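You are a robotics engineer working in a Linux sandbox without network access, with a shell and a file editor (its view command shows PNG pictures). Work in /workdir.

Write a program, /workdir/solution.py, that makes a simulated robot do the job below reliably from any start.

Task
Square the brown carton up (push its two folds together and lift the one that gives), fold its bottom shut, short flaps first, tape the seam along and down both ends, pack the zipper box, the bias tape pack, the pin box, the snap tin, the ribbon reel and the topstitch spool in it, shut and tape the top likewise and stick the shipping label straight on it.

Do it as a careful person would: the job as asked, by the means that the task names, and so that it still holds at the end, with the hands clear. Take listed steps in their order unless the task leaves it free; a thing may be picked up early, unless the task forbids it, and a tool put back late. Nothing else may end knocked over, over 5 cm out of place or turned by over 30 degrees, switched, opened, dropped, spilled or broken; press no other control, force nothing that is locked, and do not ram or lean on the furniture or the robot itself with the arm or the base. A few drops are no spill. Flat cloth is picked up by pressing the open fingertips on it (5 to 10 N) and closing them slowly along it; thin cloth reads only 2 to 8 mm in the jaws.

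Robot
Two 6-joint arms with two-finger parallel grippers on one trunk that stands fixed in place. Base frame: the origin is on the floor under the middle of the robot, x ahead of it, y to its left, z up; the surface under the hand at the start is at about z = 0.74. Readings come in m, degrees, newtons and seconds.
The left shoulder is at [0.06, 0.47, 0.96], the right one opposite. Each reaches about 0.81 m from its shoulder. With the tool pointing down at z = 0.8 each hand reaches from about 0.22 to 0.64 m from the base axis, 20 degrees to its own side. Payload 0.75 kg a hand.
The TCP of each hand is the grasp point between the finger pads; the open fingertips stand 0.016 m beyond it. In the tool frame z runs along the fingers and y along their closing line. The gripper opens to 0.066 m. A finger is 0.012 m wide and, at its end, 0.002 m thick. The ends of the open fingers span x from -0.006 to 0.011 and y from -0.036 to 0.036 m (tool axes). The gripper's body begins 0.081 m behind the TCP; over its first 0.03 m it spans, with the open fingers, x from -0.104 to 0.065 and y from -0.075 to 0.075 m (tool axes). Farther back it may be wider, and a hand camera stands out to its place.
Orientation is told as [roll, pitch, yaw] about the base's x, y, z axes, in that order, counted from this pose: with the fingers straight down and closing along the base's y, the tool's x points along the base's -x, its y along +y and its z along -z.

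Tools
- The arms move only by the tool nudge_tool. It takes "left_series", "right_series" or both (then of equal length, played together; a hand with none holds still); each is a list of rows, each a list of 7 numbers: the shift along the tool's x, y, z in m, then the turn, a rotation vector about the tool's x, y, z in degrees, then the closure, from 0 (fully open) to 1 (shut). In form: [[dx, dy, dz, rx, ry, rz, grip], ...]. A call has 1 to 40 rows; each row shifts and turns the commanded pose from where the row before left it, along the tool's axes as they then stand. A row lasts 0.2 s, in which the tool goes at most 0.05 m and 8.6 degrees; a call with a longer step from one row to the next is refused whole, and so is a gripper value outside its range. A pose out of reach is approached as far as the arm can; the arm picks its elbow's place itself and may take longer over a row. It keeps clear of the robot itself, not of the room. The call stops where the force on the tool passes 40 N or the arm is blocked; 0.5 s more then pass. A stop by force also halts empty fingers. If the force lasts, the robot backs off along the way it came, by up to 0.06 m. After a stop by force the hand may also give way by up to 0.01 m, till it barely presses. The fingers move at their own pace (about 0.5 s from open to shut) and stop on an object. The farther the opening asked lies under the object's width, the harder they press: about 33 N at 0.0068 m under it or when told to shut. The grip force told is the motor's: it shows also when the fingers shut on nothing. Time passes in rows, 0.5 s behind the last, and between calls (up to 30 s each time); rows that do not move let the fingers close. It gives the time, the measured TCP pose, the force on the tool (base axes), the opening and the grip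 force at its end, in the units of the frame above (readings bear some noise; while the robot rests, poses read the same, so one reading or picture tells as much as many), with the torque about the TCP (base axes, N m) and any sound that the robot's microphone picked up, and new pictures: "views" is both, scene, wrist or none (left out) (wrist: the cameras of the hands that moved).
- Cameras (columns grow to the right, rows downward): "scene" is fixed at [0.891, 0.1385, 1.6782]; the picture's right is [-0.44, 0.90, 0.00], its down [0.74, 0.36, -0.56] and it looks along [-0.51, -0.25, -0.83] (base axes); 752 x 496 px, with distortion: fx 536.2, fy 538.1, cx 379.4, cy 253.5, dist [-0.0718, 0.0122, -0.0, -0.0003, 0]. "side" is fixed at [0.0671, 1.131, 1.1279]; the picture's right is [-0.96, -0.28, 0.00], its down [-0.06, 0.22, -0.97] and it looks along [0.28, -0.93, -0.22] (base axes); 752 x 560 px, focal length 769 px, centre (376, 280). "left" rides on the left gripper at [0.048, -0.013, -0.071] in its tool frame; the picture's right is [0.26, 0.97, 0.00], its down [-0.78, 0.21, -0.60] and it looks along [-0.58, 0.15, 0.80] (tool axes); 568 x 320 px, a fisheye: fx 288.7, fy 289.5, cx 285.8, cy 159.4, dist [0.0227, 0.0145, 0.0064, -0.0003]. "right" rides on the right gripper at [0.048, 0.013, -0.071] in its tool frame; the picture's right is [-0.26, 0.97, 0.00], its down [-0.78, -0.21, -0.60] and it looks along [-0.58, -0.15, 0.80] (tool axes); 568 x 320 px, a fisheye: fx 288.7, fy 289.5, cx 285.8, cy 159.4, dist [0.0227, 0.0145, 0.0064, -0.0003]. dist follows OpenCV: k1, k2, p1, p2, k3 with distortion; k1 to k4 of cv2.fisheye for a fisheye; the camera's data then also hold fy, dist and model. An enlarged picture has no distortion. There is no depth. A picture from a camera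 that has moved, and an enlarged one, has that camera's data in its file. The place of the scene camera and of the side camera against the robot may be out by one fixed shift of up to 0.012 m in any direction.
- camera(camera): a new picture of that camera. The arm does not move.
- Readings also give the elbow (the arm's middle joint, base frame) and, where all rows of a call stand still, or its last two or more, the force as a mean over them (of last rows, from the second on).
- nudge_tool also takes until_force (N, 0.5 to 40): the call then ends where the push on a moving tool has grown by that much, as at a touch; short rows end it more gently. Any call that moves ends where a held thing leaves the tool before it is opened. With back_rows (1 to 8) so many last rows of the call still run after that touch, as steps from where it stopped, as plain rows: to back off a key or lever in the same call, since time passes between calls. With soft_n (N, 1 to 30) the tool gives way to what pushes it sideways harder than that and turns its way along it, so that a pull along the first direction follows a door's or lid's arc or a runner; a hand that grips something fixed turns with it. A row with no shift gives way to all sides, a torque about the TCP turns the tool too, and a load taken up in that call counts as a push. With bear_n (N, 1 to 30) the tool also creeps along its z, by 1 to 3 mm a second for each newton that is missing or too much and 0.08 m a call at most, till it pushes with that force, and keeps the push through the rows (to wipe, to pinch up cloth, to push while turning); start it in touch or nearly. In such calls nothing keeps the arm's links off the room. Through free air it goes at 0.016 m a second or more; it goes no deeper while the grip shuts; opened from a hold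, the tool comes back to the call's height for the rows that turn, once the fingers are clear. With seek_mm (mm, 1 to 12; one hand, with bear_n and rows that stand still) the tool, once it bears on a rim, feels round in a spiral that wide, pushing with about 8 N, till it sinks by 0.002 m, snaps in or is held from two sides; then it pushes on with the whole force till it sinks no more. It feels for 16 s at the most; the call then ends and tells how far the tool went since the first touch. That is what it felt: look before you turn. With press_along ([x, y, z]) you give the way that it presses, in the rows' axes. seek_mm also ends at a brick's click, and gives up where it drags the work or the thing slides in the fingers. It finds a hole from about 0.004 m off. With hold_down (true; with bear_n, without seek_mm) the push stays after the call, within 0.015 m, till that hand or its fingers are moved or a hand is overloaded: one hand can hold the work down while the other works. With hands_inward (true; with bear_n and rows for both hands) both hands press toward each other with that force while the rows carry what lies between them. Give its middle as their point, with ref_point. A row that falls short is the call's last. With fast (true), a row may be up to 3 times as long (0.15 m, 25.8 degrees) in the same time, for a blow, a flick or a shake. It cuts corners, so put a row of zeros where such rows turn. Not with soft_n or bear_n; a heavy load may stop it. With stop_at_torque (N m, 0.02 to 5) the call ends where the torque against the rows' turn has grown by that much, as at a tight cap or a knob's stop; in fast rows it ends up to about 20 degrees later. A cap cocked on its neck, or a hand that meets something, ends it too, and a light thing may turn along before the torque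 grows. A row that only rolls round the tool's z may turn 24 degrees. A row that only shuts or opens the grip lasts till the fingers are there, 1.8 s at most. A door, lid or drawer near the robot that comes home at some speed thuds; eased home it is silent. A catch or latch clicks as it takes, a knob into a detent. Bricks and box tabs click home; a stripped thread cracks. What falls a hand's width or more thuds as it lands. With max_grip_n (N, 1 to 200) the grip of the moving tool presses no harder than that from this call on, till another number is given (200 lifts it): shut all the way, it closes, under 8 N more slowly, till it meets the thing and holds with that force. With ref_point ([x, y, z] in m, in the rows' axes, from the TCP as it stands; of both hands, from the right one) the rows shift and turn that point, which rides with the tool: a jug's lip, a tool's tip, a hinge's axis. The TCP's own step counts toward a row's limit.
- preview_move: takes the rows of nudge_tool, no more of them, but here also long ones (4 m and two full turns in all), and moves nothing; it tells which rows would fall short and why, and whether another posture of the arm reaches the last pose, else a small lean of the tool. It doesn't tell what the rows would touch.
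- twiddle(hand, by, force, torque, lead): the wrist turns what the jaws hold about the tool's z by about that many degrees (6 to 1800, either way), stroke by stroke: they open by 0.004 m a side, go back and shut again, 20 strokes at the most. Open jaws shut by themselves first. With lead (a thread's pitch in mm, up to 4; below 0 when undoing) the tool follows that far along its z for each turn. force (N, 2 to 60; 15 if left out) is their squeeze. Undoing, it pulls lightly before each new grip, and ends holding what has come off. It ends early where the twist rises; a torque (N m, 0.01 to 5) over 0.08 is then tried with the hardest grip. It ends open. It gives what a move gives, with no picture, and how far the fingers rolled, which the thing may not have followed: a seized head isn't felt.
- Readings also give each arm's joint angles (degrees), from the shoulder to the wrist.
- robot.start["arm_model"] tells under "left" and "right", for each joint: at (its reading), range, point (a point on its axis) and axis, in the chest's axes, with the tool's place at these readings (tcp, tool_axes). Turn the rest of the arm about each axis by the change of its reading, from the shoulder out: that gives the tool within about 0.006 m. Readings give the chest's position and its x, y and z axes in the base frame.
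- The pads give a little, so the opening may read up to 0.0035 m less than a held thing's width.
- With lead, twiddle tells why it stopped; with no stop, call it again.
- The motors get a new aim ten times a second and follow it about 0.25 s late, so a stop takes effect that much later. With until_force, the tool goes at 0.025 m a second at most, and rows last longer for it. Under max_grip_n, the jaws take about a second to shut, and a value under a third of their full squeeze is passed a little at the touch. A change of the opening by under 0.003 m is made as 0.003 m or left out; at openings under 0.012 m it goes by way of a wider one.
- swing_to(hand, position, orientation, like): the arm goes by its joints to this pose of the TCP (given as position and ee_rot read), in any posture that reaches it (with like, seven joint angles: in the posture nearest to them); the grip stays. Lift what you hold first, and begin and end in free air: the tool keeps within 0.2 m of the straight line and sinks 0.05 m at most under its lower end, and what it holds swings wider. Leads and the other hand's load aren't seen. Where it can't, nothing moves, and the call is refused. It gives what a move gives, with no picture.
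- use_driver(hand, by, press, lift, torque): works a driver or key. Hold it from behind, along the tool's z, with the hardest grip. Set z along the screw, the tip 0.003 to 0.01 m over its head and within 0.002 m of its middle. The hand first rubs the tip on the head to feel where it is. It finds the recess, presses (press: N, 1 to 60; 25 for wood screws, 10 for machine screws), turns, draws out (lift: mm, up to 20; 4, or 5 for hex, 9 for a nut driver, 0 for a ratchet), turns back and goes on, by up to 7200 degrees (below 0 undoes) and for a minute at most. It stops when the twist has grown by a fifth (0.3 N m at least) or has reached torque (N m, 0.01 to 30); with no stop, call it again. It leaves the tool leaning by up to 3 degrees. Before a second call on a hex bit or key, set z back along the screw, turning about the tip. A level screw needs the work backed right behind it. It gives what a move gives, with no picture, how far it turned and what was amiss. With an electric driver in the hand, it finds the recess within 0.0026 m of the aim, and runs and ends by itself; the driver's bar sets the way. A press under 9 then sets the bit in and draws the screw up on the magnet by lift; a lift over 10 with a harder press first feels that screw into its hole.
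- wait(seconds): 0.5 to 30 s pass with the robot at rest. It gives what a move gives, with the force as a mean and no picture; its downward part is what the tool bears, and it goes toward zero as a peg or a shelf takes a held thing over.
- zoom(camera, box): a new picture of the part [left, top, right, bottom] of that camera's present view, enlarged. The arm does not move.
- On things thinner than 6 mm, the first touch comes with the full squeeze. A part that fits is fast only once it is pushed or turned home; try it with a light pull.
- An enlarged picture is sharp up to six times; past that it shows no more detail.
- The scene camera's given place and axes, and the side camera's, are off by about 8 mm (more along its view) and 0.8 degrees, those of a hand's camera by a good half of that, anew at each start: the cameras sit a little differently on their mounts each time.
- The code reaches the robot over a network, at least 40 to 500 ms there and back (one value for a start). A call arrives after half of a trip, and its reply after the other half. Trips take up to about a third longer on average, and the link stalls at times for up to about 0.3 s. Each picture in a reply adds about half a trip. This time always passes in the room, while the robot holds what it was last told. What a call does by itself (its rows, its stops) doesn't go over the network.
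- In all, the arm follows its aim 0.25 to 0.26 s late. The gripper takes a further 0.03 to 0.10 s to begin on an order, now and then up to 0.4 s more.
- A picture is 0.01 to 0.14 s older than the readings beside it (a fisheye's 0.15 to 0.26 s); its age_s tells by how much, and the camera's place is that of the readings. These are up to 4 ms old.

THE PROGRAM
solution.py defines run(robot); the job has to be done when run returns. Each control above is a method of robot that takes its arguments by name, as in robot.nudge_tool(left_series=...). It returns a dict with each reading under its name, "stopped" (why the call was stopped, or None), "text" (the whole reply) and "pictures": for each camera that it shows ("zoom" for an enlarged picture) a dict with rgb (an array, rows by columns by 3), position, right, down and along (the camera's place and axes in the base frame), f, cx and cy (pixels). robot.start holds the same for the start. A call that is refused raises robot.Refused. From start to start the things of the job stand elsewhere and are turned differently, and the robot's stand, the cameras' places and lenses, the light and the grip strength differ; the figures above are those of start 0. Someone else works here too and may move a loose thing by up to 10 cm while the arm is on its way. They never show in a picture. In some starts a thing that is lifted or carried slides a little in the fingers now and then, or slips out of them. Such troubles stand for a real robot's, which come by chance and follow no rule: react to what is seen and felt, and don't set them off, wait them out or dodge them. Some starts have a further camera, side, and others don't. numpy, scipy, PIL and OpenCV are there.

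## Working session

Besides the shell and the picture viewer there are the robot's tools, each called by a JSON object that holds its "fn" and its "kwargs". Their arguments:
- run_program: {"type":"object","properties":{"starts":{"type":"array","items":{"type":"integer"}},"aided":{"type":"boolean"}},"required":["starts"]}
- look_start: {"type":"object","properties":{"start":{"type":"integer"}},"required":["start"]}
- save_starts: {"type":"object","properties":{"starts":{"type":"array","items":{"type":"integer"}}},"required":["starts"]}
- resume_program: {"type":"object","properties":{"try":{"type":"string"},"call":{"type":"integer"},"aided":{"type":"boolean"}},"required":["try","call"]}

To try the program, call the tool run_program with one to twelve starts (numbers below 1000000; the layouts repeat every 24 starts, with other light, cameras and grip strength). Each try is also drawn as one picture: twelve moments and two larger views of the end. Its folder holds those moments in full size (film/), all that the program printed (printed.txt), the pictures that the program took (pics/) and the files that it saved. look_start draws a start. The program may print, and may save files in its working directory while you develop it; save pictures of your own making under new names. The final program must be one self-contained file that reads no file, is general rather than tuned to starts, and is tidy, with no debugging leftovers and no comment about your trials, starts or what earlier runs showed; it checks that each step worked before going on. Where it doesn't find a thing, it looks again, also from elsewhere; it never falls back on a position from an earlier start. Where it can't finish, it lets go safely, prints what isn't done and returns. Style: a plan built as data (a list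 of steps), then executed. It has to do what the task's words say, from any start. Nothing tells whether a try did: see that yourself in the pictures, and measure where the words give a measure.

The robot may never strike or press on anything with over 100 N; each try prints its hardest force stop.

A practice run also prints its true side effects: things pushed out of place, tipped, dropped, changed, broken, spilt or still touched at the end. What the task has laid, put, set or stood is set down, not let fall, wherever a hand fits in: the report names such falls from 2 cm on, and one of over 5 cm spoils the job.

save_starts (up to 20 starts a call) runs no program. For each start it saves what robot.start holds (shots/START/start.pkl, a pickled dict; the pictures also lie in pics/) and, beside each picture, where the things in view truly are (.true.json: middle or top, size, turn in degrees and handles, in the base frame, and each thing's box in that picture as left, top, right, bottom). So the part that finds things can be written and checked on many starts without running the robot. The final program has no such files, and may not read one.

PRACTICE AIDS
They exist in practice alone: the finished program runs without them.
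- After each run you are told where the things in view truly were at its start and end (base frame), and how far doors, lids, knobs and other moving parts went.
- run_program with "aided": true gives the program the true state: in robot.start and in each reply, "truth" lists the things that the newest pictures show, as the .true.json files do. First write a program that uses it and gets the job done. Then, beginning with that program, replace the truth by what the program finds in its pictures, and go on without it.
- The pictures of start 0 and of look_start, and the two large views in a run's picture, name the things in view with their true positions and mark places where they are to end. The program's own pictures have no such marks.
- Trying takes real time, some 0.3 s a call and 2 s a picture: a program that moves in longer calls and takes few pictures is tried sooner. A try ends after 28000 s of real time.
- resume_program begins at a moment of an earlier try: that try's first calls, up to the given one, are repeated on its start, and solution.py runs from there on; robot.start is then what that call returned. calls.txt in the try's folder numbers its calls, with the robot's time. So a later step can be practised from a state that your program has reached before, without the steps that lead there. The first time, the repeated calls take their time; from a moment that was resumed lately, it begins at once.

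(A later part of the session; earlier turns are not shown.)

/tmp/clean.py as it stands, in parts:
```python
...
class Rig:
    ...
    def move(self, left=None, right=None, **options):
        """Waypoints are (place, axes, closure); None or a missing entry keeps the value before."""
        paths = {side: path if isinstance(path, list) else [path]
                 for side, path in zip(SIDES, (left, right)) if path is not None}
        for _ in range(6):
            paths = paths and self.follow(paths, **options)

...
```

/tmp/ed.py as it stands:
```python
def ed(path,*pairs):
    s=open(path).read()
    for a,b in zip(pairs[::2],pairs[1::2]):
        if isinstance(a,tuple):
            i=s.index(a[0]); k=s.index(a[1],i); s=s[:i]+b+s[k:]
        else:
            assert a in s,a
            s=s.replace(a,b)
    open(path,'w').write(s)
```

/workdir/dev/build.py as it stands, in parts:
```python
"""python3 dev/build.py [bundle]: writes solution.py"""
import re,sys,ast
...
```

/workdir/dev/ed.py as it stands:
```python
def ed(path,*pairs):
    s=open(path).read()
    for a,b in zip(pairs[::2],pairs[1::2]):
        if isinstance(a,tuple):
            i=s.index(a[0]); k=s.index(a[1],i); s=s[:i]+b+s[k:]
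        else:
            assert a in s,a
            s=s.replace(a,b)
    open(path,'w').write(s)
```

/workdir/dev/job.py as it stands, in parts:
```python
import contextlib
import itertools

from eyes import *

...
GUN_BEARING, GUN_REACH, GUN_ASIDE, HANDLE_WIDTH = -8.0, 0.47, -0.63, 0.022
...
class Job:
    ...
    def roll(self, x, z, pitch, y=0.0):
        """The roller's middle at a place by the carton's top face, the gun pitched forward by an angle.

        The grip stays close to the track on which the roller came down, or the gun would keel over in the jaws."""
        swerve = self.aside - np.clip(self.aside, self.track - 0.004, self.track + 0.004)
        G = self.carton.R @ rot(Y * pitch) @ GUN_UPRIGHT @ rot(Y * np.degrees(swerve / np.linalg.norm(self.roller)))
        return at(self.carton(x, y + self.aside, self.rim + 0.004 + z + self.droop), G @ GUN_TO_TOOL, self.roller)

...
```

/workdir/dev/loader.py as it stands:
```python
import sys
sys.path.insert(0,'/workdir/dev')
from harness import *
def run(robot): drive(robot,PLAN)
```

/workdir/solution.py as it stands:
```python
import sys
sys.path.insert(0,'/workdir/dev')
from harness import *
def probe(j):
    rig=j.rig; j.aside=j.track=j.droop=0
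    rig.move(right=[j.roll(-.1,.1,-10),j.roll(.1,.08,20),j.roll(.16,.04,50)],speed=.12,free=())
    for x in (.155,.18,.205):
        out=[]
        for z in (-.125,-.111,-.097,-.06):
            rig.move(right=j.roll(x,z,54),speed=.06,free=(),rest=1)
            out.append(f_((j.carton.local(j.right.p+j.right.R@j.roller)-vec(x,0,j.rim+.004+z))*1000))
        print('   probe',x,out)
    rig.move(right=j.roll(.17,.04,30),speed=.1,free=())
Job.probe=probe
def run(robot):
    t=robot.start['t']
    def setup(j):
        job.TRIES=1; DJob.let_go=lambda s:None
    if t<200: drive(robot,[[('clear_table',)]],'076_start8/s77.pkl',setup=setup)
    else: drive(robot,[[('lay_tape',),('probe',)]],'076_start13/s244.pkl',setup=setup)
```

```bash
cd /workdir; cat dev/job.py | sed -n 800,1080p
```

```text
        turn = 180 + GUN_BEARING - gun.yaw
        turning = [nose_down(start + (end - start) * share - Y * 0.05 * np.sin(np.pi * share),
                             rot(Z * (gun.yaw + share * turn)) @ rot(Y * min(3, 12 * share)))
                   for share in np.linspace(0, 1, 13)]
        rolling = [nose_down(end, rot(Z * (180 + GUN_BEARING)) @ rot(Y * pitch)) for pitch in np.linspace(3, 90, 12)]
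        return turning, rolling

    def look_at_gun(self):
        self.gun = self.look_at_tool('right', 'tape gun', self.gun, 10, 68, 0.3)

    def grip_gun(self):
        """Grips the lying gun by its handle; if it lies too far off, it is first drawn nearer by its roll."""
        rig = self.rig
        for _ in range(5):
            self.look_at_gun()
            place, hub = self.gun(*GUN_GRIP), self.gun(*GUN_HUB)
            bearing, too_far = self.right.bearing(place), np.linalg.norm((place - self.right.shoulder)[:2]) - 0.545
            if too_far > 0:
                rim = hub + rot(Z * self.right.bearing(hub)) @ X * 0.024
                shift = self.draw_near('right', rim, closure(0.016), min(0.12, too_far + 0.07))
                self.gun = Frame(self.gun.origin + shift, self.gun.yaw)
                continue
            yaw = bearing + np.clip((self.gun.yaw - bearing) % 360, 11, 349)
            self.gun = Frame(place - rot(Z * yaw) @ GUN_GRIP, yaw)
            R = self.gun.R @ GUN_TO_TOOL
            rig.swing(right=(place + Z * 0.12, R, 0))
            rig.move(right=(place + Z * 0.06, R))
            rig.move(right=(place, R), speed=0.08)
            rig.settle(right=(place, R))
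            rig.move(right=(None, None, 1), rest=4, free=(), max_grip_n=FULL_GRIP)
            if self.holds('right', HANDLE_WIDTH):
                return
            self.release_gun()
        raise Setback('the tape gun could not be gripped')

    def release_gun(self):
        self.rig.move(right=(None, None, 0), rest=3, free=())
        self.rig.move(right=(self.right.goal[0] + Z * 0.12,))

    def move_gun_aside(self):
        """Makes room for the flat carton; the gun goes back to its own place after its first use."""
        if self.gun.origin[1] > GUN_ASIDE + 0.02:
            self.grip_gun()
            self.gun = Frame((self.gun.origin[0], GUN_ASIDE, self.gun.origin[2]), self.gun.yaw)
            self.rig.move(right=(self.gun(*GUN_GRIP),), speed=0.1, free=())
            self.release_gun()
            self.look_at_gun()

    def take_gun(self):
        rig = self.rig
        self.grip_gun()
        turning, rolling = self.gun_path(self.gun)
        rig.move(right=turning[1:], speed=0.15, free=())
        self.right.weight, self.right.weight_at = 0.6, vec(0.07, -0.02, 0)
        rig.move(right=rolling[1:], speed=0.15, spin=35, free=())
        rig.move(right=(rolling[-1][0] + Z * (self.rim - 0.08),), speed=0.15, free=())
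        if not self.holds('right', HANDLE_WIDTH):
            raise Setback('the tape gun slipped from the fingers')

    def return_gun(self):
        turning, rolling = self.gun_path(self.gun_home)
        place, R = rolling[-1]
        self.rig.move(right=[(vec(0.43, -0.25, TABLE + self.rim + 0.26),), (place + Z * (self.rim - 0.03), R),
                             (place + Z * 0.02, R)], speed=0.15, free=())
        self.rig.move(right=[(p + Z * 0.002, R) for p, R in rolling[::-1]], speed=0.15, spin=35, free=())
        self.right.weight = 0.0
        self.rig.move(right=turning[-2::-1], speed=0.15, free=())
        self.release_gun()
        self.gun = self.gun_home
        self.look_at_gun()

    def roll(self, x, z, pitch, y=0.0):
        """The roller's middle at a place by the carton's top face, the gun pitched forward by an angle.

        The grip stays close to the track on which the roller came down, or the gun would keel over in the jaws."""
        swerve = self.aside - np.clip(self.aside, self.track - 0.004, self.track + 0.004)
        G = self.carton.R @ rot(Y * pitch) @ GUN_UPRIGHT @ rot(Y * np.degrees(swerve / np.linalg.norm(self.roller)))
        return at(self.carton(x, y + self.aside, self.rim + 0.004 + z + self.droop), G @ GUN_TO_TOOL, self.roller)

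    def by_wall(self, x, z):
        """The roller by an end wall. The flatter the gun lies, the less it twists; low down there is less room for that."""
        return self.roll(x, z, np.interp(self.rim + z, (0.057, 0.115), (50, 57) if x > 0 else (-60, -74)))

    def feel_twist(self, before=np.inf):
        """A gun that turns in the jaws holds them wider open. If a wall has just turned it, its roller hangs lower."""
        turned, droop = self.right.width > before + 0.0003, np.clip(15 * (self.right.width - HANDLE_WIDTH), 0, 0.028)
        self.droop = droop if turned else min(droop, self.droop)
        return turned

    def steer(self, gain, height=None):
        """The left camera tells how far the roller is beside the seam; a share of that is made up from now on."""
        if self.droop > 0.008:
            return
        point = self.carton.local(self.right.p + self.right.R @ self.roller)
        guess = vec(point[0] + 0.005, 0, point[2] if height is None else self.rim + height)
        seen = self.eyes.roller(self.eyes.take('left'), self.carton, self.rim, guess,
                                self.carton.R.T @ self.right.R @ GUN_TO_TOOL.T)
        if seen is not None:
            self.aside = np.clip(self.aside - gain * seen[1], -0.025, 0.025)
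        if height is None:
            self.track = self.aside

    def dab(self, end, x, z, gentle):
        """Presses the roller on an end wall until tape is heard to come off the roll, or until arm or grip give."""
        deeper, firmness = 0.0, 0.018 if gentle else 0.024
        for _ in range(3):
            width = self.right.width
            self.rig.move(right=self.by_wall(x - end * deeper, z), speed=0.05, rest=1, free=())
            stuck, turned = self.rig.heard('rip'), self.feel_twist(width)
            lag = end * (self.carton.local(self.right.p + self.right.R @ self.roller)[0] - x) + deeper
            self.eyes.peek(f'dab {deeper:.3f} {z:.3f} lag {lag:.3f} w {self.right.width:.4f}')
            if stuck or lag > firmness - 0.002 or (turned and gentle):
                break
            deeper += min(0.01, firmness - lag)
        return stuck

    def tape_wall(self, end, x, back, heights):
        """Dabs the tape on an end wall at each height; once more, and harder, if too little of it came off the roll."""
        for gentle in (True, False)[self.attempt > 0:]:
            stuck = 0
            for z in heights:
                self.rig.move(right=self.by_wall(x + end * back, z + 0.004), speed=0.08, free=())
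                stuck += self.dab(end, x, z, gentle)
                self.rig.move(right=self.by_wall(x + end * back, z), speed=0.06, free=())
            if stuck >= 3:
                return

    def lay_tape(self):
        """Up the far end wall, along the seam and down the near one, while the left hand holds the flaps."""
        rig, self.track, self.aside, self.droop = self.rig, 0.0, 0.0, 0.0
        rig.move(right=[self.roll(0.2, 0.03, 0, -0.08), self.roll(0.13, 0.035, 20), self.roll(0.11, 0.035, 40)],
                 speed=0.12, free=())
        self.steer(0.8)
        rig.move(right=[self.roll(0.152, 0.03, 45), self.by_wall(0.15, -0.025)], speed=0.12, free=())
        self.tape_wall(1, 0.113, 0.034, (-0.041, -0.028, -0.014, 0, 0.014))
        rig.move(right=[self.roll(0.135, 0.04, 45), self.roll(0.112 - 0.8 * self.droop, 0.04, 42)], speed=0.05, free=())
        self.steer(0.8)
        for x, z, pitch in ((0.111, 0, 36), (0.1, -0.006, 24), (0.08, -0.008, 8), (0.05, -0.009, -5), (0.02, -0.01, -18)):
            rig.move(right=self.roll(x - 0.8 * self.droop, z - 0.5 * self.droop, pitch), speed=0.04, free=())
            self.feel_twist()
            if pitch < 30:
                self.droop = 0.0
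                self.steer(0.7, 0.016)
        R = self.carton.R @ attitude(-47, 50)
        rig.move(left=[self.on_seam(0.045), at(self.carton(-0.04, 0.06, self.rim + 0.045), R, TIP, 1)], speed=0.08)
        rig.move(left=at(self.carton(-0.028, 0.062, self.rim - 0.036), R, TIP, 1), speed=0.05, free=())
        self.aside += (0.005, 0.011, -0.003, 0.005)[self.attempt]
        rig.move(right=self.roll(-0.05, -0.016, -26), speed=0.04, free=())
        self.eyes.peek('three quarters')
        rig.move(right=[self.roll(-0.11, -0.018, -30), self.roll(-0.135, -0.016, -34)], speed=0.04, free=())
        self.eyes.peek('end')
        self.aside += 0.004
        rig.move(right=[self.roll(-0.15, -0.005, -46), self.roll(-0.155, 0.004, -60)], speed=0.04, free=())
        self.tape_wall(-1, -0.112, 0.04, (0.01, -0.004, -0.018, -0.032, -0.044))
        rig.move(right=[self.roll(-0.17, -0.04, -35), self.roll(-0.18, 0.1, -10)], speed=0.08, free=())
        rig.move(left=[at(self.carton(-0.04, 0.08, self.rim + 0.05), R, TIP, 1), (vec(0.42, 0.25, 1.05), R)], speed=0.15)

    def check_tape(self):
        """Counts the spots of the seam, and of the end walls below it, that are seen without tape."""
        pictures = self.look_at_carton(())
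        self.view(left=(self.carton(-HALF_LENGTH, 0, self.rim - 0.02), self.carton.yaw - 25, 45, 0.28),
                  right=(self.carton(HALF_LENGTH, 0, self.rim - 0.02), self.carton.yaw + 145, 40, 0.26))
        pictures += self.eyes.take(*SIDES)
        across = self.carton.R @ Y
        top = self.eyes.taped(pictures, np.array([self.carton(x, 0, self.rim + 0.004) for x in np.linspace(-0.108, 0.108, 12)]),
                              across, Z)
        legs = np.array([self.eyes.taped(pictures, np.array([self.carton(end * 0.124, 0, self.rim - z) for z in (0.012, 0.028, 0.044)]),
                                         across, self.carton.R @ X * end) for end in (1, -1)])
        self.eyes.note(f'tape {top.round(1)} legs {legs[0].round(2)} {legs[1].round(2)}')
        bare = np.sum(top < 0.2) + np.sum(legs < 0.11)
        if bare > (0, 2, 4, 6)[self.attempt]:
            raise Setback('the tape has gaps')
        if bare:
            print('Not quite done: the tape is short at an end.')

    # ------------------------------------------------------------ label

    def stick_label(self):
        rig = self.rig
        label = self.label = self.look_at_tool('left', 'label', self.label, self.label.yaw - 10, 55, 0.24)
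        R = attitude(label.yaw, 72, -90)
        rig.swing(left=(label(-0.057, 0, 0.05) - R[:, 2] * 0.06, R, 0.55))
        rig.move(left=(label(-0.085, 0, 0.008), R))
        self.eyes.peek('label', 'left')
        rig.move(left=(label(-0.055, 0, 0.003), R), speed=0.06)
        rig.move(left=(None, None, 1), rest=4, free=(), max_grip_n=FULL_GRIP)
        rig.move(left=[(label(-0.055, 0, 0.03), R), (label(-0.045, 0, 0.07), R), (label(-0.045, 0, 0.14), R)],
                 speed=0.06, free=())
        top = Frame(self.carton(0, 0.036, self.rim + 0.004), self.carton.yaw)
        R = top.R @ attitude(0, 72, -90)
        press = top.R @ attitude(90, 35)
        rig.move(left=(top(-0.042, 0, 0.1), R), speed=0.12)
        self.eyes.peek('over', *SIDES)
        rig.swing(right=at(top(0.04, -0.05, 0.09), press, TIP, 0))
        rig.move(left=(top(-0.042, 0, 0.07), R), speed=0.06)
        rig.move(left=[(top(-0.042, 0, 0.056), R), (top(-0.05, 0, 0.035), R), (top(-0.054, 0, 0.02), R)], speed=0.03)
        rig.move(right=[at(top(0.035, 0, 0.05), press, TIP, 1), at(top(0.035, 0, -0.012), press, TIP, 1)],
                 speed=0.06, free=())
        rig.move(left=(None, None, 0.75), rest=2)
        rig.move(left=[(top(-0.09, 0, 0.025), R), (top(-0.14, 0.02, 0.08), R)], speed=0.05)
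        rig.move(right=at(top(0.035, 0, 0.02), press, TIP, 1), speed=0.06)
        for x in (0.015, -0.005, -0.025, -0.045):
            rig.move(right=[at(top(x, 0, z), press, TIP, 1) for z in (0.02, -0.012, -0.012, 0.02)], speed=0.06)
        rig.move(right=at(top(0, -0.03, 0.1), press, TIP, 1))

    def check_label(self):
        pictures = self.look_at_carton(())
        label = self.eyes.stuck_label(pictures, Frame(self.carton(0, 0.036, self.rim + 0.004), self.carton.yaw))
        if not label or abs(label.yaw - self.carton.yaw) > 10:
            raise Setback('the label is not straight on the carton')

    # ------------------------------------------------------------ working through the plan

    def let_go(self):
        """Puts down what the hands hold and draws them back."""
        self.rig.regain()
        if self.right.weight and self.holds('right', HANDLE_WIDTH):
            self.rig.move(right=(self.right.p + Z * 0.08,), speed=0.08, free=())
            self.return_gun()
        self.right.weight = 0.0
        for side, arm in self.rig.arms.items():
            if arm.grip == 1 and arm.width > 0.012:
                self.rig.move(**{side: (vec(*arm.p[:2], TABLE + 0.022),)}, until_force=8)
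            if arm.grip == 1:
                self.rig.move(**{side: (None, None, closure(arm.width + 0.02))}, rest=3)
            self.rig.move(**{side: (arm.p - 0.06 * arm.R[:, 2],)}, speed=0.08)
        self.rise()

    def do(self, name, *arguments):
        getattr(self, name)(*arguments)

    def carry_out(self, stage):
        """Does the steps of a stage in turn; after a setback it lets go and begins the stage anew."""
        for self.attempt in range(TRIES):
            try:
                for step in stage:
                    self.do(*step)
                return True
            except Exception as setback:
                print(f'Setback in "{describe(step)}": {setback}')
                self.eyes.note(None)
            for _ in range(2):
                    self.let_go()
                    break
        return False


# ---------------------------------------------------------------- the plan: stages, each a list of steps

SHORT_FLAPS = [[('fold_short_flaps',)], [('crease_short_flaps',)]]
SHUT_AND_TAPE = [('fold_long_flaps',), ('take_gun',), ('lay_tape',), ('return_gun',), ('check_tape',)]
PLAN = [[('survey',)],
        [('clear_table',), ('move_gun_aside',)],
        [('square_up',), ('stand_up',)],
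        *SHORT_FLAPS,
        [('brace_feet',)],
        SHUT_AND_TAPE,
        [('lay_on_side',)],
        [('set_upright',)],
        [('centre_carton',), ('spread_long_flaps',)],
        *[[('pack', name)] for name in SLOTS],
        *SHORT_FLAPS,
        SHUT_AND_TAPE,
        [('stick_label',), ('check_label',)]]


def describe(step):
    return ' '.join(step).replace('_', ' ')


def run(robot):
    rig = Rig(robot)
    job = Job(rig, Eyes(rig))
    for index, stage in enumerate(PLAN):
        if not job.carry_out(stage):
            print('Not done:', ', '.join(describe(step) for rest in PLAN[index:] for step in rest))
            return
    print('The carton is packed, taped and labelled.')
```

```bash
cd /workdir; export OMP_NUM_THREADS=1 OPENBLAS_NUM_THREADS=1; cp -r dev /tmp/dev_bak_083 2>/dev/null; cd dev; python3 - <<'E'
from ed import ed
ed('job.py',
"return self.roll(x, z, np.interp(self.rim + z, (0.057, 0.115), (50, 57) if x > 0 else (-60, -74)))",
"return self.roll(x, z, np.interp(self.rim + z + self.droop, (0.057, 0.14), (50, 72) if x > 0 else (-60, -88)))",
"turned, droop = self.right.width > before + 0.0003, np.clip(15 * (self.right.width - HANDLE_WIDTH), 0, 0.028)",
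"turned, droop = self.right.width > before + 0.0003, np.interp(self.right.width, (0.022, 0.0228, 0.026), (0, 0.014, 0.036))",
"rig.move(right=[self.roll(-0.17, -0.04, -35), self.roll(-0.18, 0.1, -10)], speed=0.08, free=())",
"rig.move(right=[self.roll(-0.16, -0.04, -60), self.roll(-0.17, -0.04, -35), self.roll(-0.18, 0.1, -10)],\n                 speed=0.08, free=())")
ed('build.py','import contextlib\nimport re\n','import contextlib\nimport itertools\nimport re\n')
E
cd ..; cp dev/loader.py solution.py; time python3 dev/dry.py 13 | tail -40; cat dev/dryall.sh; cat dev/harness.py
```

```text
   short (1037, 1030, 594, 584) right 4
   short (1037, 1030, 594, 584) right 16
   near [1030, 595] l.tip/w1=-1@0/1
== fold_long_flaps [] call 129 t=305
   near [701, 688] hands=17@8/10 l.cube/box=-2@9/10
   near [701, 689] hands=17@0/3
   near [1030, 709] l.cube/box=5@0/8
== take_gun [] call 144 t=338
== lay_tape [] call 153 t=369
   near [1030, 944] hands=5@3/11
== return_gun [] call 268 t=551
== check_tape [] call 275 t=581
== lay_on_side [] call 277 t=590
   short (1037, 1030, 722, 579) right 12
   short (1037, 1030, 722, 584) right 4
   short (1037, 1030, 722, 584) right 16
== set_upright [] call 288 t=622
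== centre_carton [] call 296 t=649
== spread_long_flaps [] call 297 t=654
== pack ['pin box'] call 303 t=675
== pack ['snap tin'] call 329 t=728
== pack ['ribbon reel'] call 355 t=779
== pack ['bias tape pack'] call 381 t=836
== pack ['zipper box'] call 407 t=891
== pack ['topstitch spool'] call 433 t=941
== fold_short_flaps [] call 459 t=992
== crease_short_flaps [] call 465 t=1018
== fold_long_flaps [] call 477 t=1044
   near [701, 688] hands=17@8/10 l.cube/box=-2@9/10
   near [701, 689] hands=17@0/3
   near [1030, 709] l.cube/box=3@0/8
== take_gun [] call 493 t=1080
== lay_tape [] call 502 t=1109
   near [1030, 944] hands=4@3/11
== return_gun [] call 617 t=1287
== check_tape [] call 624 t=1316
== stick_label [] call 626 t=1326
== check_label [] call 645 t=1378
== end call 647
dry ok, t=1388
cd /workdir; seq 0 23 | xargs -P2 -I{} sh -c 'python3 dev/dry.py {} > /tmp/dry{}.txt 2>&1'
python3 - <<'P'
import re,collections
D=collections.defaultdict(dict)
for k in range(24):
    for l in open(f'/tmp/dry{k}.txt'):
        l=l.strip()
        if l.startswith('near'):
            w=re.match(r'near (\[.*?\])',l).group(1)
            for key,v in re.findall(r'(\S+)=(-?\d+)@',l):
                if int(v)<(12 if key=='hands' else 1): D[w+key][k]=min(int(v),D[w+key].get(k,99))
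        elif l.startswith('short'):
            a,v=l.rsplit(' ',1)
            if int(v)>5: D[a][k]=int(v)
        elif l.startswith(('core.Setback','DRY')) or 'Error' in l: D[l[:24]][k]=l[24:90]
        elif l.startswith('goal'): D['goal'][k]=' '.join(l.split('from')[0].replace('0.74','').replace('[','').replace(']','').replace('room','').split()[1:])
for key,v in D.items(): print(key,' '.join(f'{k}:{x}' for k,x in list(v.items())[:24 if key=='goal' else 6]),len(v))
P
"""dev loader: truth eyes that also record the pictures, per-step pickles"""
import sys,os,pickle,traceback,cv2
sys.path.insert(0,'/workdir/dev')
from dbg import *
import dbg, job
from job import *
import time
def truth_carton(T):
    t=T['brown carton']; g=lambda n,d:T.get('brown carton '+n,{}).get('now',d)
    sh=g('left wall',g('right wall',180-g('back wall',178)))
    roll=90 if t['tilt']<45 else 0 if t['centre'][2]>.85 else 180
    R=rot(Z*t['yaw'])@rot(X*roll); mid=np.array(t['centre'])+R@(vec(0,.002,0)+.085*vec(cosd(sh),sind(sh),0))
    W=('front','right','back','left')
    return mid,R,sh,[g(w+' bottom flap',0) for w in W],[g(w+' top flap',0) for w in W]
TN=lambda n:{'tape gun':'red tape gun','label':'shipping label'}.get(n,n)
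def tframe(T,n): t=T[TN(n)]; return Frame((*t['centre'][:2],TABLE+RAISED.get(n,0)),t['yaw']+90*(n=='label'))
def diff(a,b,per=360): return 'none' if a is None else f_([*((a.origin-b.origin)[:2]*1000),wrap(a.yaw-b.yaw,per) if per else 0])
class Dry:
    """expected values, for dry runs"""
    dry=True
    def __init__(s,rig): s.rig=rig
    def take(s,*a): return []
    def note(s,*a): a[0] is None and trace(s.rig)
    peek=note
    def flat(s,p,old,sh): return old or tframe(s.rig.T,'brown carton'),s.rig.job.shear
    def layout(s,p):
        T=s.rig.T; T.setdefault('red tape gun',dict(centre=GUNS(T),yaw=10)); return {n:tframe(T,n) for n in SHAPES}
    def is_bare(s,p,spot,r): return spot[1]>.52
    def thing(s,p,n,e=None): return e
    def carton(s,p,e,m,roll,flaps,lower,loose): return e,90,np.array(flaps,float)
    def taped(s,p,pts,*a): return np.ones(len(pts))
    def roller(s,*a): return None
    def stuck_label(s,p,e): return e
class Spy(Eyes):
    """real eyes that log against the truth (if aided) and record their pictures"""
    dry=False; busy=False
    def save(s,tag,pics,T,**info):
        b=s.rig; pics={c:dict(p,rgb=cv2.imencode('.png',p['rgb'])[1]) for c,p in pics.items()}
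        pickle.dump(dict(tag=tag,pics=pics,T=T,Tall=b.T,info=info,errors=s.errors,mounts=s.mounts,step=b.step,arms={h:dict(p=a.p,R=a.R,q=a.q,told=a.told,width=a.width,way=a.way,force=a.force) for h,a in b.arms.items()}),open(f'look{b.n:04d}.pkl','wb'))
    def take(s,*sides):
        b=s.rig; P=[]; T={}
        for c in sides: b.Tnow={}; P+=Eyes.take(s,c); T.update(b.Tnow)
        b.Tnow=T; s.save('take',{p.side:p.data for p in P},T); return P
    def q(s): return 'q%.2f/%d'%s.last.quality()
    def flat(s,*a):
        f,sh=Eyes.flat(s,*a); T=s.rig.T
        print(f'   [{s.rig.n}] flat',f_(f.origin[:2]*1000),'%.0f sh %.0f'%(f.yaw,sh),s.q(),*(('err',diff(f,tframe(T,'brown carton')),'sh',truth_carton(T)[2],'tilt',T['brown carton']['tilt']) if 'brown carton' in T else ())); return f,sh
    def layout(s,p):
        s.busy=True; pl=Eyes.layout(s,p); s.busy=False; T=s.rig.T
        print('   layout',' '.join(n[:3]+':'+(diff(pl.get(n),tframe(T,n),0) if TN(n) in T else str(n in pl)) for n in SHAPES)); return pl
    def thing(s,p,n,e=None):
        f=Eyes.thing(s,p,n,e); T=s.rig.T
        if not s.busy: print(f'   [{s.rig.n}] {n}',f and f_([*f.origin[:2]*1000,f.yaw]),'moved',e and diff(f,e,0),'s%.2f'%s.sure,*(('err',diff(f,tframe(T,n),180*(n not in('snap tin','ribbon reel','topstitch spool'))),'z %d tilt %d'%(T[TN(n)]['foot_top_z'][0]*1000,T[TN(n)]['tilt'])) if TN(n) in s.rig.Tnow else ()))
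        return f
    def carton(s,p,e,mid,roll,flaps,lower,loose):
        b=s.rig; T=b.T; out=''
        try: r=f,sh,fl=Eyes.carton(s,p,e,mid,roll,flaps,lower,loose)
        except Setback: b.say(); raise
        if 'brown carton' in T:
            c=truth_carton(T); out='err '+diff(Frame(f(*mid),f.yaw),Frame(c[0],T['brown carton']['yaw']))+f" sh {180-c[2] if lower else c[2]:.0f} fl {f_(np.array(c[4])[[2,1,0,3]] if lower else c[3])} "
            out+=' '.join(n[:3]+'('+f_(f.local(np.array(t['centre']))*1000)+' t%d)'%t['tilt'] for n,t in b.Tnow.items() if n in (*SIZES,'shipping label') and np.abs(f.local(np.array(t['centre']))).max()<.12)
        print(f'   [{b.n}] carton',f_([*f.origin[:2]*1000,f.yaw]),'sh %.0f fl'%sh,f_(fl),s.q(),out); return r
    def note(s,t): trace(s.rig) if t is None else print('     ',t)
    def roller(s,p,c,rim,pt,G):
        b=s.rig; n=Eyes.roller(s,p,c,rim,pt,G); r=b.right; out=''
        if 'red tape gun' in b.Tnow:
            g,Gt=gun_true(b,r.R@GUN_TO_TOOL); tc=truth_carton(b.T); out='true '+f_((Frame((*tc[0][:2],TABLE+rim+.004),b.T['brown carton']['yaw']).local(g+Gt@GUN_ROLLER))*1000)
        print(f'   [{b.n}] roller guess',f_((pt-Z*(rim+.004))*1000),'seen',f_((s.last.numbers[3:6]-Z*(rim+.004))*1000),'s%.2f aside %d w %.1f'%(s.sure,b.job.aside*1000,r.width*1000),out); return n
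    def stuck_label(s,p,e):
        f=Eyes.stuck_label(s,p,e); print('   label',f and diff(f,e),s.q(),s.rig.T.get('shipping label'),s.rig.T['brown carton']['yaw']); return f
    def peek(s,tag,*cams):
        b=s.rig; j=b.job; r=b.right; pics={}; T={}
        if not b.aided: return print(f'   [{b.n}] {tag}')
        for c in cams: pics[c]=b.call('camera',camera=c)['pictures'][c]; T.update(b.Tnow)
        try: pics['scene']=b.snap(j.carton(0,0,j.rim*.7) if j.rim else j.flat(.05,0,.05),.25,'scene',say=False)['pictures']['zoom']; T.update(b.Tnow)
        except b.robot.Refused: pass
        b.Tnow=T; s.save('peek',pics,T,what=tag,carton=(j.carton.origin,j.carton.yaw),rim=j.rim)
        if r.weight:
            L=lambda v:f_((j.carton.local(r.p+r.R@v)-Z*(j.rim+.004))*1000); c=truth_carton(b.T)
            print(f'   [{b.n}] {tag}: read',L(j.roller),'true',L(gun_in_tool(b,GUN_TO_TOOL,False)[1]) if 'red tape gun' in b.Tnow else '?','carton',f_(j.carton.local(c[0])*1000),'%.0f'%(b.T['brown carton']['yaw']-j.carton.yaw))
        else:
            print(f'   [{b.n}] {tag}:',*[f"{h[0]} e={f_((a.p+a.R@TIP-a.goal[0]-a.goal[1]@TIP)*1000)} F={f_(a.force)} w={a.width*1000:.1f}" for h,a in b.arms.items()],end=''); b.say()
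def GUNS(T):
    l=T['shipping label']['centre']; return [.506,-.496,.769] if l[1]>.2 and l[0]>.66 else [.456,-.546 if l[1]>.115 else -.596 if l[0]>.57 else -.646,.769]
def drive(robot,*a,**k):
    if type(robot).__name__=='Fake': return drive_(robot,*a,**k)
    out=sys.stdout; sys.stdout=open('log.txt','w',buffering=1)
    try: drive_(robot,*a,**k)
    finally: sys.stdout.close(); sys.stdout=out
    L=open('log.txt').read().split('\n'); print([l for l in L if l.startswith('==')][-1]); print(L[-2][:200])
def drive_(robot,steps,state=None,setup=None,eyes=None):
    dry=type(robot).__name__=='Fake'; eyes=Dry if dry else Spy
    if state and state.endswith('.pkl'):
        d=pickle.load(open('/workdir/runs/'+state,'rb')); b=DRig.__new__(DRig); b.__dict__.update(d['rig']); b.robot=robot
        if type(robot).__name__=='Fake': robot.adopt(b)
        elif 'left_position' in robot.start: b.note(robot.start)
        e=eyes.__new__(eyes); e.__dict__.update(d['eyes'],rig=b); j=DJob(b,e); j.__dict__.update(d['job']); j.gun_home=j.gun_home or j.gun
    else:
        b=dbg.begin(robot,state); j=DJob(b,eyes(b))
    b.job=j; b.aided='truth' in robot.start
    if setup: setup(j)
    if dry: job.TRIES=1; j.holds=lambda *a:True; j.pinch=lambda *h:b.move(**{x:(None,None,1) for x in h},free=())
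    for stage in steps:
        if not j.carry_out(stage): return print('GAVE UP',stage[0])
    print('== end call',b.n)
class DJob(Job):
    def do(j,name,*args):
        b=j.rig; b.step=name
        print(f'== {name} {list(args)} call {b.n} t={getattr(b,"reply",{}).get("t",0):.0f}')
        if j.eyes.dry: scene(j,name)
        else: pickle.dump(dict(rig={k:v for k,v in b.__dict__.items() if k not in('robot','reply','job')},eyes={k:v for k,v in j.eyes.__dict__.items() if k not in('rig','last')},job={k:v for k,v in j.__dict__.items() if k not in('rig','eyes','left','right')}),open(f's{b.n}.pkl','wb'))
        Job.do(j,name,*args)
    def let_go(j):
        try: Job.let_go(j)
        except Exception: trace(j.rig,'in let_go'); raise
def trace(b,tag=''):
    e=sys.exc_info()[1]; print('   SETBACK',tag,b.n,type(e).__name__,str(e)[:70],[f.lineno for f in traceback.extract_tb(e.__traceback__) if f.filename.endswith('job.py')])
    if not isinstance(e,Setback): traceback.print_exc(limit=-3,file=sys.stdout)
def scene(j,name):
    geom.OBST.clear(); geom.PAY.clear(); f=j.carton
    if j.label is not None:
        obst(feeder=(j.label(.026,0,-.0375),(.06,.059,.037),j.label.R))
        if 'gun' not in name and name!='lay_tape': obst(roll=(j.gun(.0365,.0095,0),(.04,.04,.029)),handle=(j.gun(-.09,-.017,0),(.06,.011,.018),j.gun.R))
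    if name=='square_up':
        places=[Frame((x,y,TABLE),yaw) for x in (.46,.475,.49,.505) for y in np.arange(-.23,-.04,.01) for yaw in (-90,-97,-104,-111)]
        g=max(places,key=lambda p:min(j.room_at(p),.025)-.02*p.gap(j.flat)-.00003*abs(p.yaw-j.flat.yaw)); print('   goal',g.origin,g.yaw,'room %.3f'%j.room_at(g),'from',j.flat.origin,j.flat.yaw,'%.3f'%j.room_at(j.flat))
        o=j.eyes.flat; n=[0]
        def flat(p,old,sh):
            n[0]+=1; return (old if n[0]==1 else g),j.shear
        j.eyes.flat=flat
        ol=j.lift_fold
        def lf(): ol(); j.shear=77
        j.lift_fold=lf; oh=j.hold_ledge; j.hold_ledge=lambda h:oh(h) and None
    if name=='stand_up': obst(**{f'f{s}':(BENCH(0,s*.087,.227),(.12,.002,.0415),BENCH.R) for s in(1,-1)})
    if j.rim is None: return
    h=j.rim/2
    if name in('pack','crease_short_flaps','fold_short_flaps','brace_feet'):
        obst(**{f'w{s}':(f(0,s*.087,h),(.12,.002,h),f.R) for s in(1,-1)})
    elif name not in('lay_on_side','set_upright'): obst(box=(f(0,0,h),(.124,.089,h),f.R))
    if name=='pack': obst(**{f'e{s}':(f(s*.122,0,.092),(.002,.083,.092),f.R) for s in(1,-1)})
    if name in('pack','crease_short_flaps','fold_short_flaps','brace_feet'):
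        a=-49 if j.rim<.15 else 0
        obst(**{f'f{s}':(j.flap_point(True,s,a,.0415),(.12,.002,.0415),f.R@rot(X*s*a)) for s in(1,-1)})
real	0m14.738s
user	0m14.466s
sys	0m0.076s
```

```bash
cd /workdir; export OMP_NUM_THREADS=1 OPENBLAS_NUM_THREADS=1; python3 dev/dry.py 13 2>&1 | head -40; python3 dev/build.py /tmp/clean.py; python3 - <<'E'
import importlib.util,sys
sp=importlib.util.spec_from_file_location('c','/tmp/clean.py'); m=importlib.util.module_from_spec(sp); sp.loader.exec_module(m); print('ok',len(m.PLAN))
E
```

```text
== survey [] call 0 t=0
== clear_table [] call 4 t=14
   short (1037, 1030, 339, 323, 271, 252, 227, 96) left 24
== move_gun_aside [] call 28 t=69
== square_up [] call 39 t=103
   goal [ 0.49 -0.19  0.74] -111 room 0.009 from [ 0.427 -0.105  0.74 ] -90.0 -0.106
== stand_up [] call 90 t=194
   near [1030, 554] r.tip/f-1=-1@18/28
   near [1030, 556] r.d405/f1=3@7/14 hands=3@7/14
== fold_short_flaps [] call 100 t=220
   near [1030, 615] l.d405/f1=2@10/11 r.d405/f1=5@10/11
== crease_short_flaps [] call 106 t=251
== brace_feet [] call 118 t=277
   short (1037, 1030, 594, 579) right 12
   near [594, 583] l.tip/w1=-2@0/1
   short (1037, 1030, 594, 584) right 4
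   short (1037, 1030, 594, 584) right 16
   near [1030, 595] l.tip/w1=-1@0/1
== fold_long_flaps [] call 129 t=305
   near [701, 688] hands=17@8/10 l.cube/box=-2@9/10
   near [701, 689] hands=17@0/3
   near [1030, 709] l.cube/box=5@0/8
== take_gun [] call 144 t=338
== lay_tape [] call 153 t=369
   near [1030, 944] hands=5@3/11
== return_gun [] call 268 t=551
== check_tape [] call 275 t=581
== lay_on_side [] call 277 t=590
   short (1037, 1030, 722, 579) right 12
   short (1037, 1030, 722, 584) right 4
   short (1037, 1030, 722, 584) right 16
== set_upright [] call 288 t=622
== centre_carton [] call 296 t=649
== spread_long_flaps [] call 297 t=654
== pack ['pin box'] call 303 t=675
== pack ['snap tin'] call 329 t=728
== pack ['ribbon reel'] call 355 t=779
== pack ['bias tape pack'] call 381 t=836
== pack ['zipper box'] call 407 t=891
== pack ['topstitch spool'] call 433 t=941
1968 lines; longest 136
ok 20
```

```bash
cd /workdir; python3 dev/build.py bundle; ls -la solution.py
```

```text
-rw-r--r-- 1 agent agent 132019 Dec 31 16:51 solution.py
```

{"fn": "run_program", "kwargs": {"starts": [13,2,5,21,1,20,4,10,6,11,18,19], "aided": true}}

```text
start 13: the program ran to its end; ended at 1658 s after 720 calls; force stops 0; side effects: none; picture: runs/084_start13/film.png
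truly, at the start (base frame, m): brown carton middle [0.427, -0.105, 0.742], turned -90.0 degrees; zipper box middle [0.32, 0.267, 0.754], turned -178.0 degrees; brown carton inside top [0.382, -0.105, 0.828], turned -90.0 degrees; bias tape pack middle [0.525, 0.079, 0.751], turned -141.0 degrees; pin box middle [0.312, 0.096, 0.752], turned -130.0 degrees; snap tin middle [0.418, 0.177, 0.755], turned -104.0 degrees; ribbon reel middle [0.597, 0.264, 0.754], turned 5.0 degrees; topstitch spool middle [0.498, 0.281, 0.768], turned 180.0 degrees; shipping label middle [0.622, 0.16, 0.815], turned -90.0 degrees; brown carton left bottom flap middle [0.337, -0.07, 0.749], turned to 0.0 degrees (shut 90.0, open 0.0); brown carton front bottom flap middle [0.333, -0.105, 0.742], turned to 0.0 degrees (shut 90.0, open 0.0); brown carton left wall middle [0.427, -0.07, 0.749], turned to 2.0 degrees (shut 90.0, open 0.0); brown carton back bottom flap middle [0.333, -0.275, 0.752], turned to 0.0 degrees (shut 90.0, open 0.0); brown carton left top flap middle [0.517, -0.07, 0.749], turned to 0.0 degrees (shut 90.0, open 0.0); brown carton back wall middle [0.427, -0.275, 0.752], turned to 178.0 degrees (shut 90.0, open 0.0); brown carton front top flap middle [0.521, -0.105, 0.742], turned to 0.0 degrees (shut 90.0, open 0.0)
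truly, at the end (base frame, m): brown carton middle [0.517, -0.086, 0.792], turned -48.0 degrees; zipper box middle [0.422, -0.154, 0.785], turned -129.0 degrees; brown carton inside top [0.453, -0.144, 0.748], turned -48.0 degrees; bias tape pack middle [0.414, -0.149, 0.757], turned -139.0 degrees; pin box middle [0.441, -0.193, 0.758], turned 43.0 degrees; snap tin middle [0.489, -0.148, 0.761], turned -19.0 degrees; ribbon reel middle [0.476, -0.092, 0.76], turned 118.0 degrees; topstitch spool middle [0.492, -0.102, 0.8], turned -107.0 degrees; shipping label middle [0.478, -0.124, 0.845], turned -138.0 degrees; brown carton left top flap middle [0.403, -0.087, 0.839], turned to 90.0 degrees (shut 90.0, open 0.0); brown carton back top flap middle [0.424, -0.177, 0.843], turned to 90.2 degrees (shut 90.0, open 0.0); brown carton front top flap middle [0.485, -0.115, 0.843], turned to 90.3 degrees (shut 90.0, open 0.0); brown carton left wall middle [0.373, -0.056, 0.792], turned to 88.3 degrees (shut 90.0, open 0.0); brown carton right top flap middle [0.506, -0.205, 0.839], turned to 90.0 degrees (shut 90.0, open 0.0); brown carton back wall middle [0.392, -0.206, 0.792], turned to 91.7 degrees (shut 90.0, open 0.0); brown carton left bottom flap middle [0.403, -0.087, 0.745], turned to 89.7 degrees (shut 90.0, open 0.0)
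truly, parts that move: brown carton left bottom flap turns from 90 (shut) to 0 (open) degrees: 0 at the start, -15.4 to 157.5 on the way, 89.7 at the end; brown carton front bottom flap turns from 90 (shut) to 0 (open) degrees: 0 at the start, -1.8 to 90.4 on the way, 90 at the end; brown carton left wall turns from 90 (shut) to 0 (open) degrees: 2 at the start, 2 to 92.1 on the way, 88.3 at the end; brown carton back bottom flap turns from 90 (shut) to 0 (open) degrees: 0 at the start, -10.6 to 90.3 on the way, 90 at the end; brown carton left top flap turns from 90 (shut) to 0 (open) degrees: 0 at the start, -0.2 to 152.3 on the way, 90 at the end; brown carton back wall turns from 90 (shut) to 0 (open) degrees: 178 at the start, 45 to 178 on the way, 91.7 at the end; brown carton front top flap turns from 90 (shut) to 0 (open) degrees: 0 at the start, -89.3 to 90.3 on the way, 90.3 at the end; brown carton back top flap turns from 90 (shut) to 0 (open) degrees: 0 at the start, -93.6 to 90.4 on the way, 90.2 at the end
== end call 720
== end call 720

start 2: the program ran to its end; ended at 998 s after 557 calls; force stops 1, the hardest at 40 N; side effects: none; picture: runs/084_start2/film.png
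truly, at the start (base frame, m): brown carton middle [0.455, -0.216, 0.742], turned -72.0 degrees; zipper box middle [0.33, 0.227, 0.754], turned -79.0 degrees; brown carton inside top [0.413, -0.229, 0.828], turned -72.0 degrees; bias tape pack middle [0.377, 0.045, 0.751], turned -110.0 degrees; pin box middle [0.291, 0.013, 0.752], turned -98.0 degrees; snap tin middle [0.521, 0.231, 0.755], turned -124.0 degrees; ribbon reel middle [0.48, 0.065, 0.754], turned 91.0 degrees; topstitch spool middle [0.438, 0.164, 0.768], turned 23.0 degrees; shipping label middle [0.587, 0.105, 0.815], turned -90.0 degrees; label feeder middle [0.613, 0.105, 0.777], turned -90.0 degrees; brown carton left bottom flap middle [0.359, -0.21, 0.749], turned to 0.0 degrees (shut 90.0, open 0.0); brown carton front bottom flap middle [0.366, -0.245, 0.742], turned to 0.0 degrees (shut 90.0, open 0.0); brown carton left top flap middle [0.53, -0.154, 0.749], turned to 0.0 degrees (shut 90.0, open 0.0); brown carton left wall middle [0.444, -0.182, 0.749], turned to 2.0 degrees (shut 90.0, open 0.0); brown carton front top flap middle [0.544, -0.187, 0.742], turned to 0.0 degrees (shut 90.0, open 0.0)
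truly, at the end (base frame, m): brown carton middle [0.414, -0.263, 0.876], turned -35.0 degrees; zipper box middle [0.453, 0.437, 0.754], turned -1.0 degrees; brown carton inside top [0.464, -0.192, 0.921], turned -35.0 degrees; bias tape pack middle [0.361, 0.379, 0.751], turned -1.0 degrees; pin box middle [0.364, 0.516, 0.752], turned -1.0 degrees; snap tin middle [0.521, 0.231, 0.755], turned -124.0 degrees; ribbon reel middle [0.368, 0.655, 0.754], turned 95.0 degrees; topstitch spool middle [0.438, 0.164, 0.768], turned 23.0 degrees; shipping label middle [0.587, 0.105, 0.815], turned -90.0 degrees; brown carton left bottom flap middle [0.401, -0.15, 0.922], turned to 91.4 degrees (shut 90.0, open 0.0); brown carton left wall middle [0.367, -0.124, 0.876], turned to 87.7 degrees (shut 90.0, open 0.0); brown carton front bottom flap middle [0.439, -0.228, 0.927], turned to 90.2 degrees (shut 90.0, open 0.0); brown carton back bottom flap middle [0.494, -0.16, 0.927], turned to 90.3 degrees (shut 90.0, open 0.0); brown carton back wall middle [0.519, -0.125, 0.876], turned to 92.3 degrees (shut 90.0, open 0.0); brown carton right bottom flap middle [0.532, -0.238, 0.923], turned to 90.0 degrees (shut 90.0, open 0.0); brown carton left top flap middle [0.374, -0.129, 0.787], turned to 11.7 degrees (shut 90.0, open 0.0)
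truly, parts that move: brown carton left bottom flap turns from 90 (shut) to 0 (open) degrees: 0 at the start, -18.6 to 161.4 on the way, 91.4 at the end; brown carton front bottom flap turns from 90 (shut) to 0 (open) degrees: 0 at the start, -1.6 to 90.3 on the way, 90.2 at the end; brown carton left top flap turns from 90 (shut) to 0 (open) degrees: 0 at the start, 0 to 28.7 on the way, 11.7 at the end; brown carton left wall turns from 90 (shut) to 0 (open) degrees: 2 at the start, 2 to 93 on the way, 87.7 at the end; brown carton front top flap turns from 90 (shut) to 0 (open) degrees: 0 at the start, 0 to 1.4 on the way, 0.4 at the end; brown carton back bottom flap turns from 90 (shut) to 0 (open) degrees: 0 at the start, -1.5 to 90.3 on the way, 90.3 at the end; brown carton back wall turns from 90 (shut) to 0 (open) degrees: 178 at the start, 45 to 178 on the way, 92.3 at the end; brown carton right bottom flap turns from 90 (shut) to 0 (open) degrees: -0 at the start, -1.9 to 160.6 on the way, 90 at the end
== take_gun [] call 544 t=974
GAVE UP ('fold_long_flaps',)

start 5: the program ran to its end; ended at 1275 s after 604 calls; force stops 1, the hardest at 43 N; side effects: none; picture: runs/084_start5/film.png
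truly, at the start (base frame, m): brown carton middle [0.427, -0.105, 0.742], turned -90.0 degrees; zipper box middle [0.312, 0.225, 0.754], turned -93.0 degrees; brown carton inside top [0.382, -0.105, 0.828], turned -90.0 degrees; bias tape pack middle [0.397, 0.115, 0.751], turned -95.0 degrees; pin box middle [0.295, 0.084, 0.752], turned -28.0 degrees; snap tin middle [0.525, 0.284, 0.755], turned -177.0 degrees; ribbon reel middle [0.517, 0.05, 0.754], turned -87.0 degrees; topstitch spool middle [0.584, 0.052, 0.768], turned -179.0 degrees; shipping label middle [0.622, 0.16, 0.815], turned -90.0 degrees; brown carton front bottom flap middle [0.333, -0.105, 0.742], turned to 0.0 degrees (shut 90.0, open 0.0); brown carton left bottom flap middle [0.337, -0.07, 0.749], turned to 0.0 degrees (shut 90.0, open 0.0); brown carton left wall middle [0.427, -0.07, 0.749], turned to 2.0 degrees (shut 90.0, open 0.0); brown carton back bottom flap middle [0.333, -0.275, 0.752], turned to 0.0 degrees (shut 90.0, open 0.0); brown carton back wall middle [0.427, -0.275, 0.752], turned to 178.0 degrees (shut 90.0, open 0.0); brown carton left top flap middle [0.517, -0.07, 0.749], turned to 0.0 degrees (shut 90.0, open 0.0); brown carton front top flap middle [0.521, -0.105, 0.742], turned to 0.0 degrees (shut 90.0, open 0.0)
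truly, at the end (base frame, m): brown carton middle [0.487, -0.07, 0.792], turned -49.0 degrees; zipper box middle [0.361, 0.573, 0.754], turned -1.0 degrees; brown carton inside top [0.421, -0.127, 0.748], turned -49.0 degrees; bias tape pack middle [0.391, -0.136, 0.765], turned 43.0 degrees; pin box middle [0.417, -0.184, 0.759], turned 39.0 degrees; snap tin middle [0.476, -0.151, 0.762], turned -153.0 degrees; ribbon reel middle [0.448, -0.074, 0.76], turned -44.0 degrees; topstitch spool middle [0.452, 0.497, 0.768], turned -176.0 degrees; shipping label middle [0.622, 0.16, 0.815], turned -90.0 degrees; brown carton left top flap middle [0.352, -0.046, 0.88], turned to 16.8 degrees (shut 90.0, open 0.0); brown carton front top flap middle [0.511, -0.05, 0.873], turned to -46.4 degrees (shut 90.0, open 0.0); brown carton left wall middle [0.344, -0.037, 0.792], turned to 87.9 degrees (shut 90.0, open 0.0); brown carton back top flap middle [0.335, -0.209, 0.872], turned to -47.7 degrees (shut 90.0, open 0.0); brown carton right top flap middle [0.502, -0.221, 0.882], turned to 0.9 degrees (shut 90.0, open 0.0); brown carton left bottom flap middle [0.373, -0.069, 0.746], turned to 89.8 degrees (shut 90.0, open 0.0); brown carton front bottom flap middle [0.454, -0.098, 0.742], turned to 90.1 degrees (shut 90.0, open 0.0)
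truly, parts that move: brown carton front bottom flap turns from 90 (shut) to 0 (open) degrees: 0 at the start, -1.6 to 90.3 on the way, 90.1 at the end; brown carton left bottom flap turns from 90 (shut) to 0 (open) degrees: 0 at the start, -18.3 to 151.8 on the way, 89.8 at the end; brown carton left wall turns from 90 (shut) to 0 (open) degrees: 2 at the start, 2 to 91.6 on the way, 87.9 at the end; brown carton back bottom flap turns from 90 (shut) to 0 (open) degrees: 0 at the start, -1.5 to 90.4 on the way, 90 at the end; brown carton back wall turns from 90 (shut) to 0 (open) degrees: 178 at the start, 45 to 178 on the way, 92.1 at the end; brown carton left top flap turns from 90 (shut) to 0 (open) degrees: 0 at the start, 0 to 35.4 on the way, 16.8 at the end; brown carton front top flap turns from 90 (shut) to 0 (open) degrees: 0 at the start, -92.5 to 1.3 on the way, -46.4 at the end; brown carton back top flap turns from 90 (shut) to 0 (open) degrees: 0 at the start, -95 to 2.8 on the way, -47.7 at the end
== pack ['bias tape pack'] call 580 t=1226
GAVE UP ('pack', 'bias tape pack')

start 21: the program ran to its end; ended at 1524 s after 730 calls; force stops 1, the hardest at 40 N; side effects: none; picture: runs/084_start21/film.png
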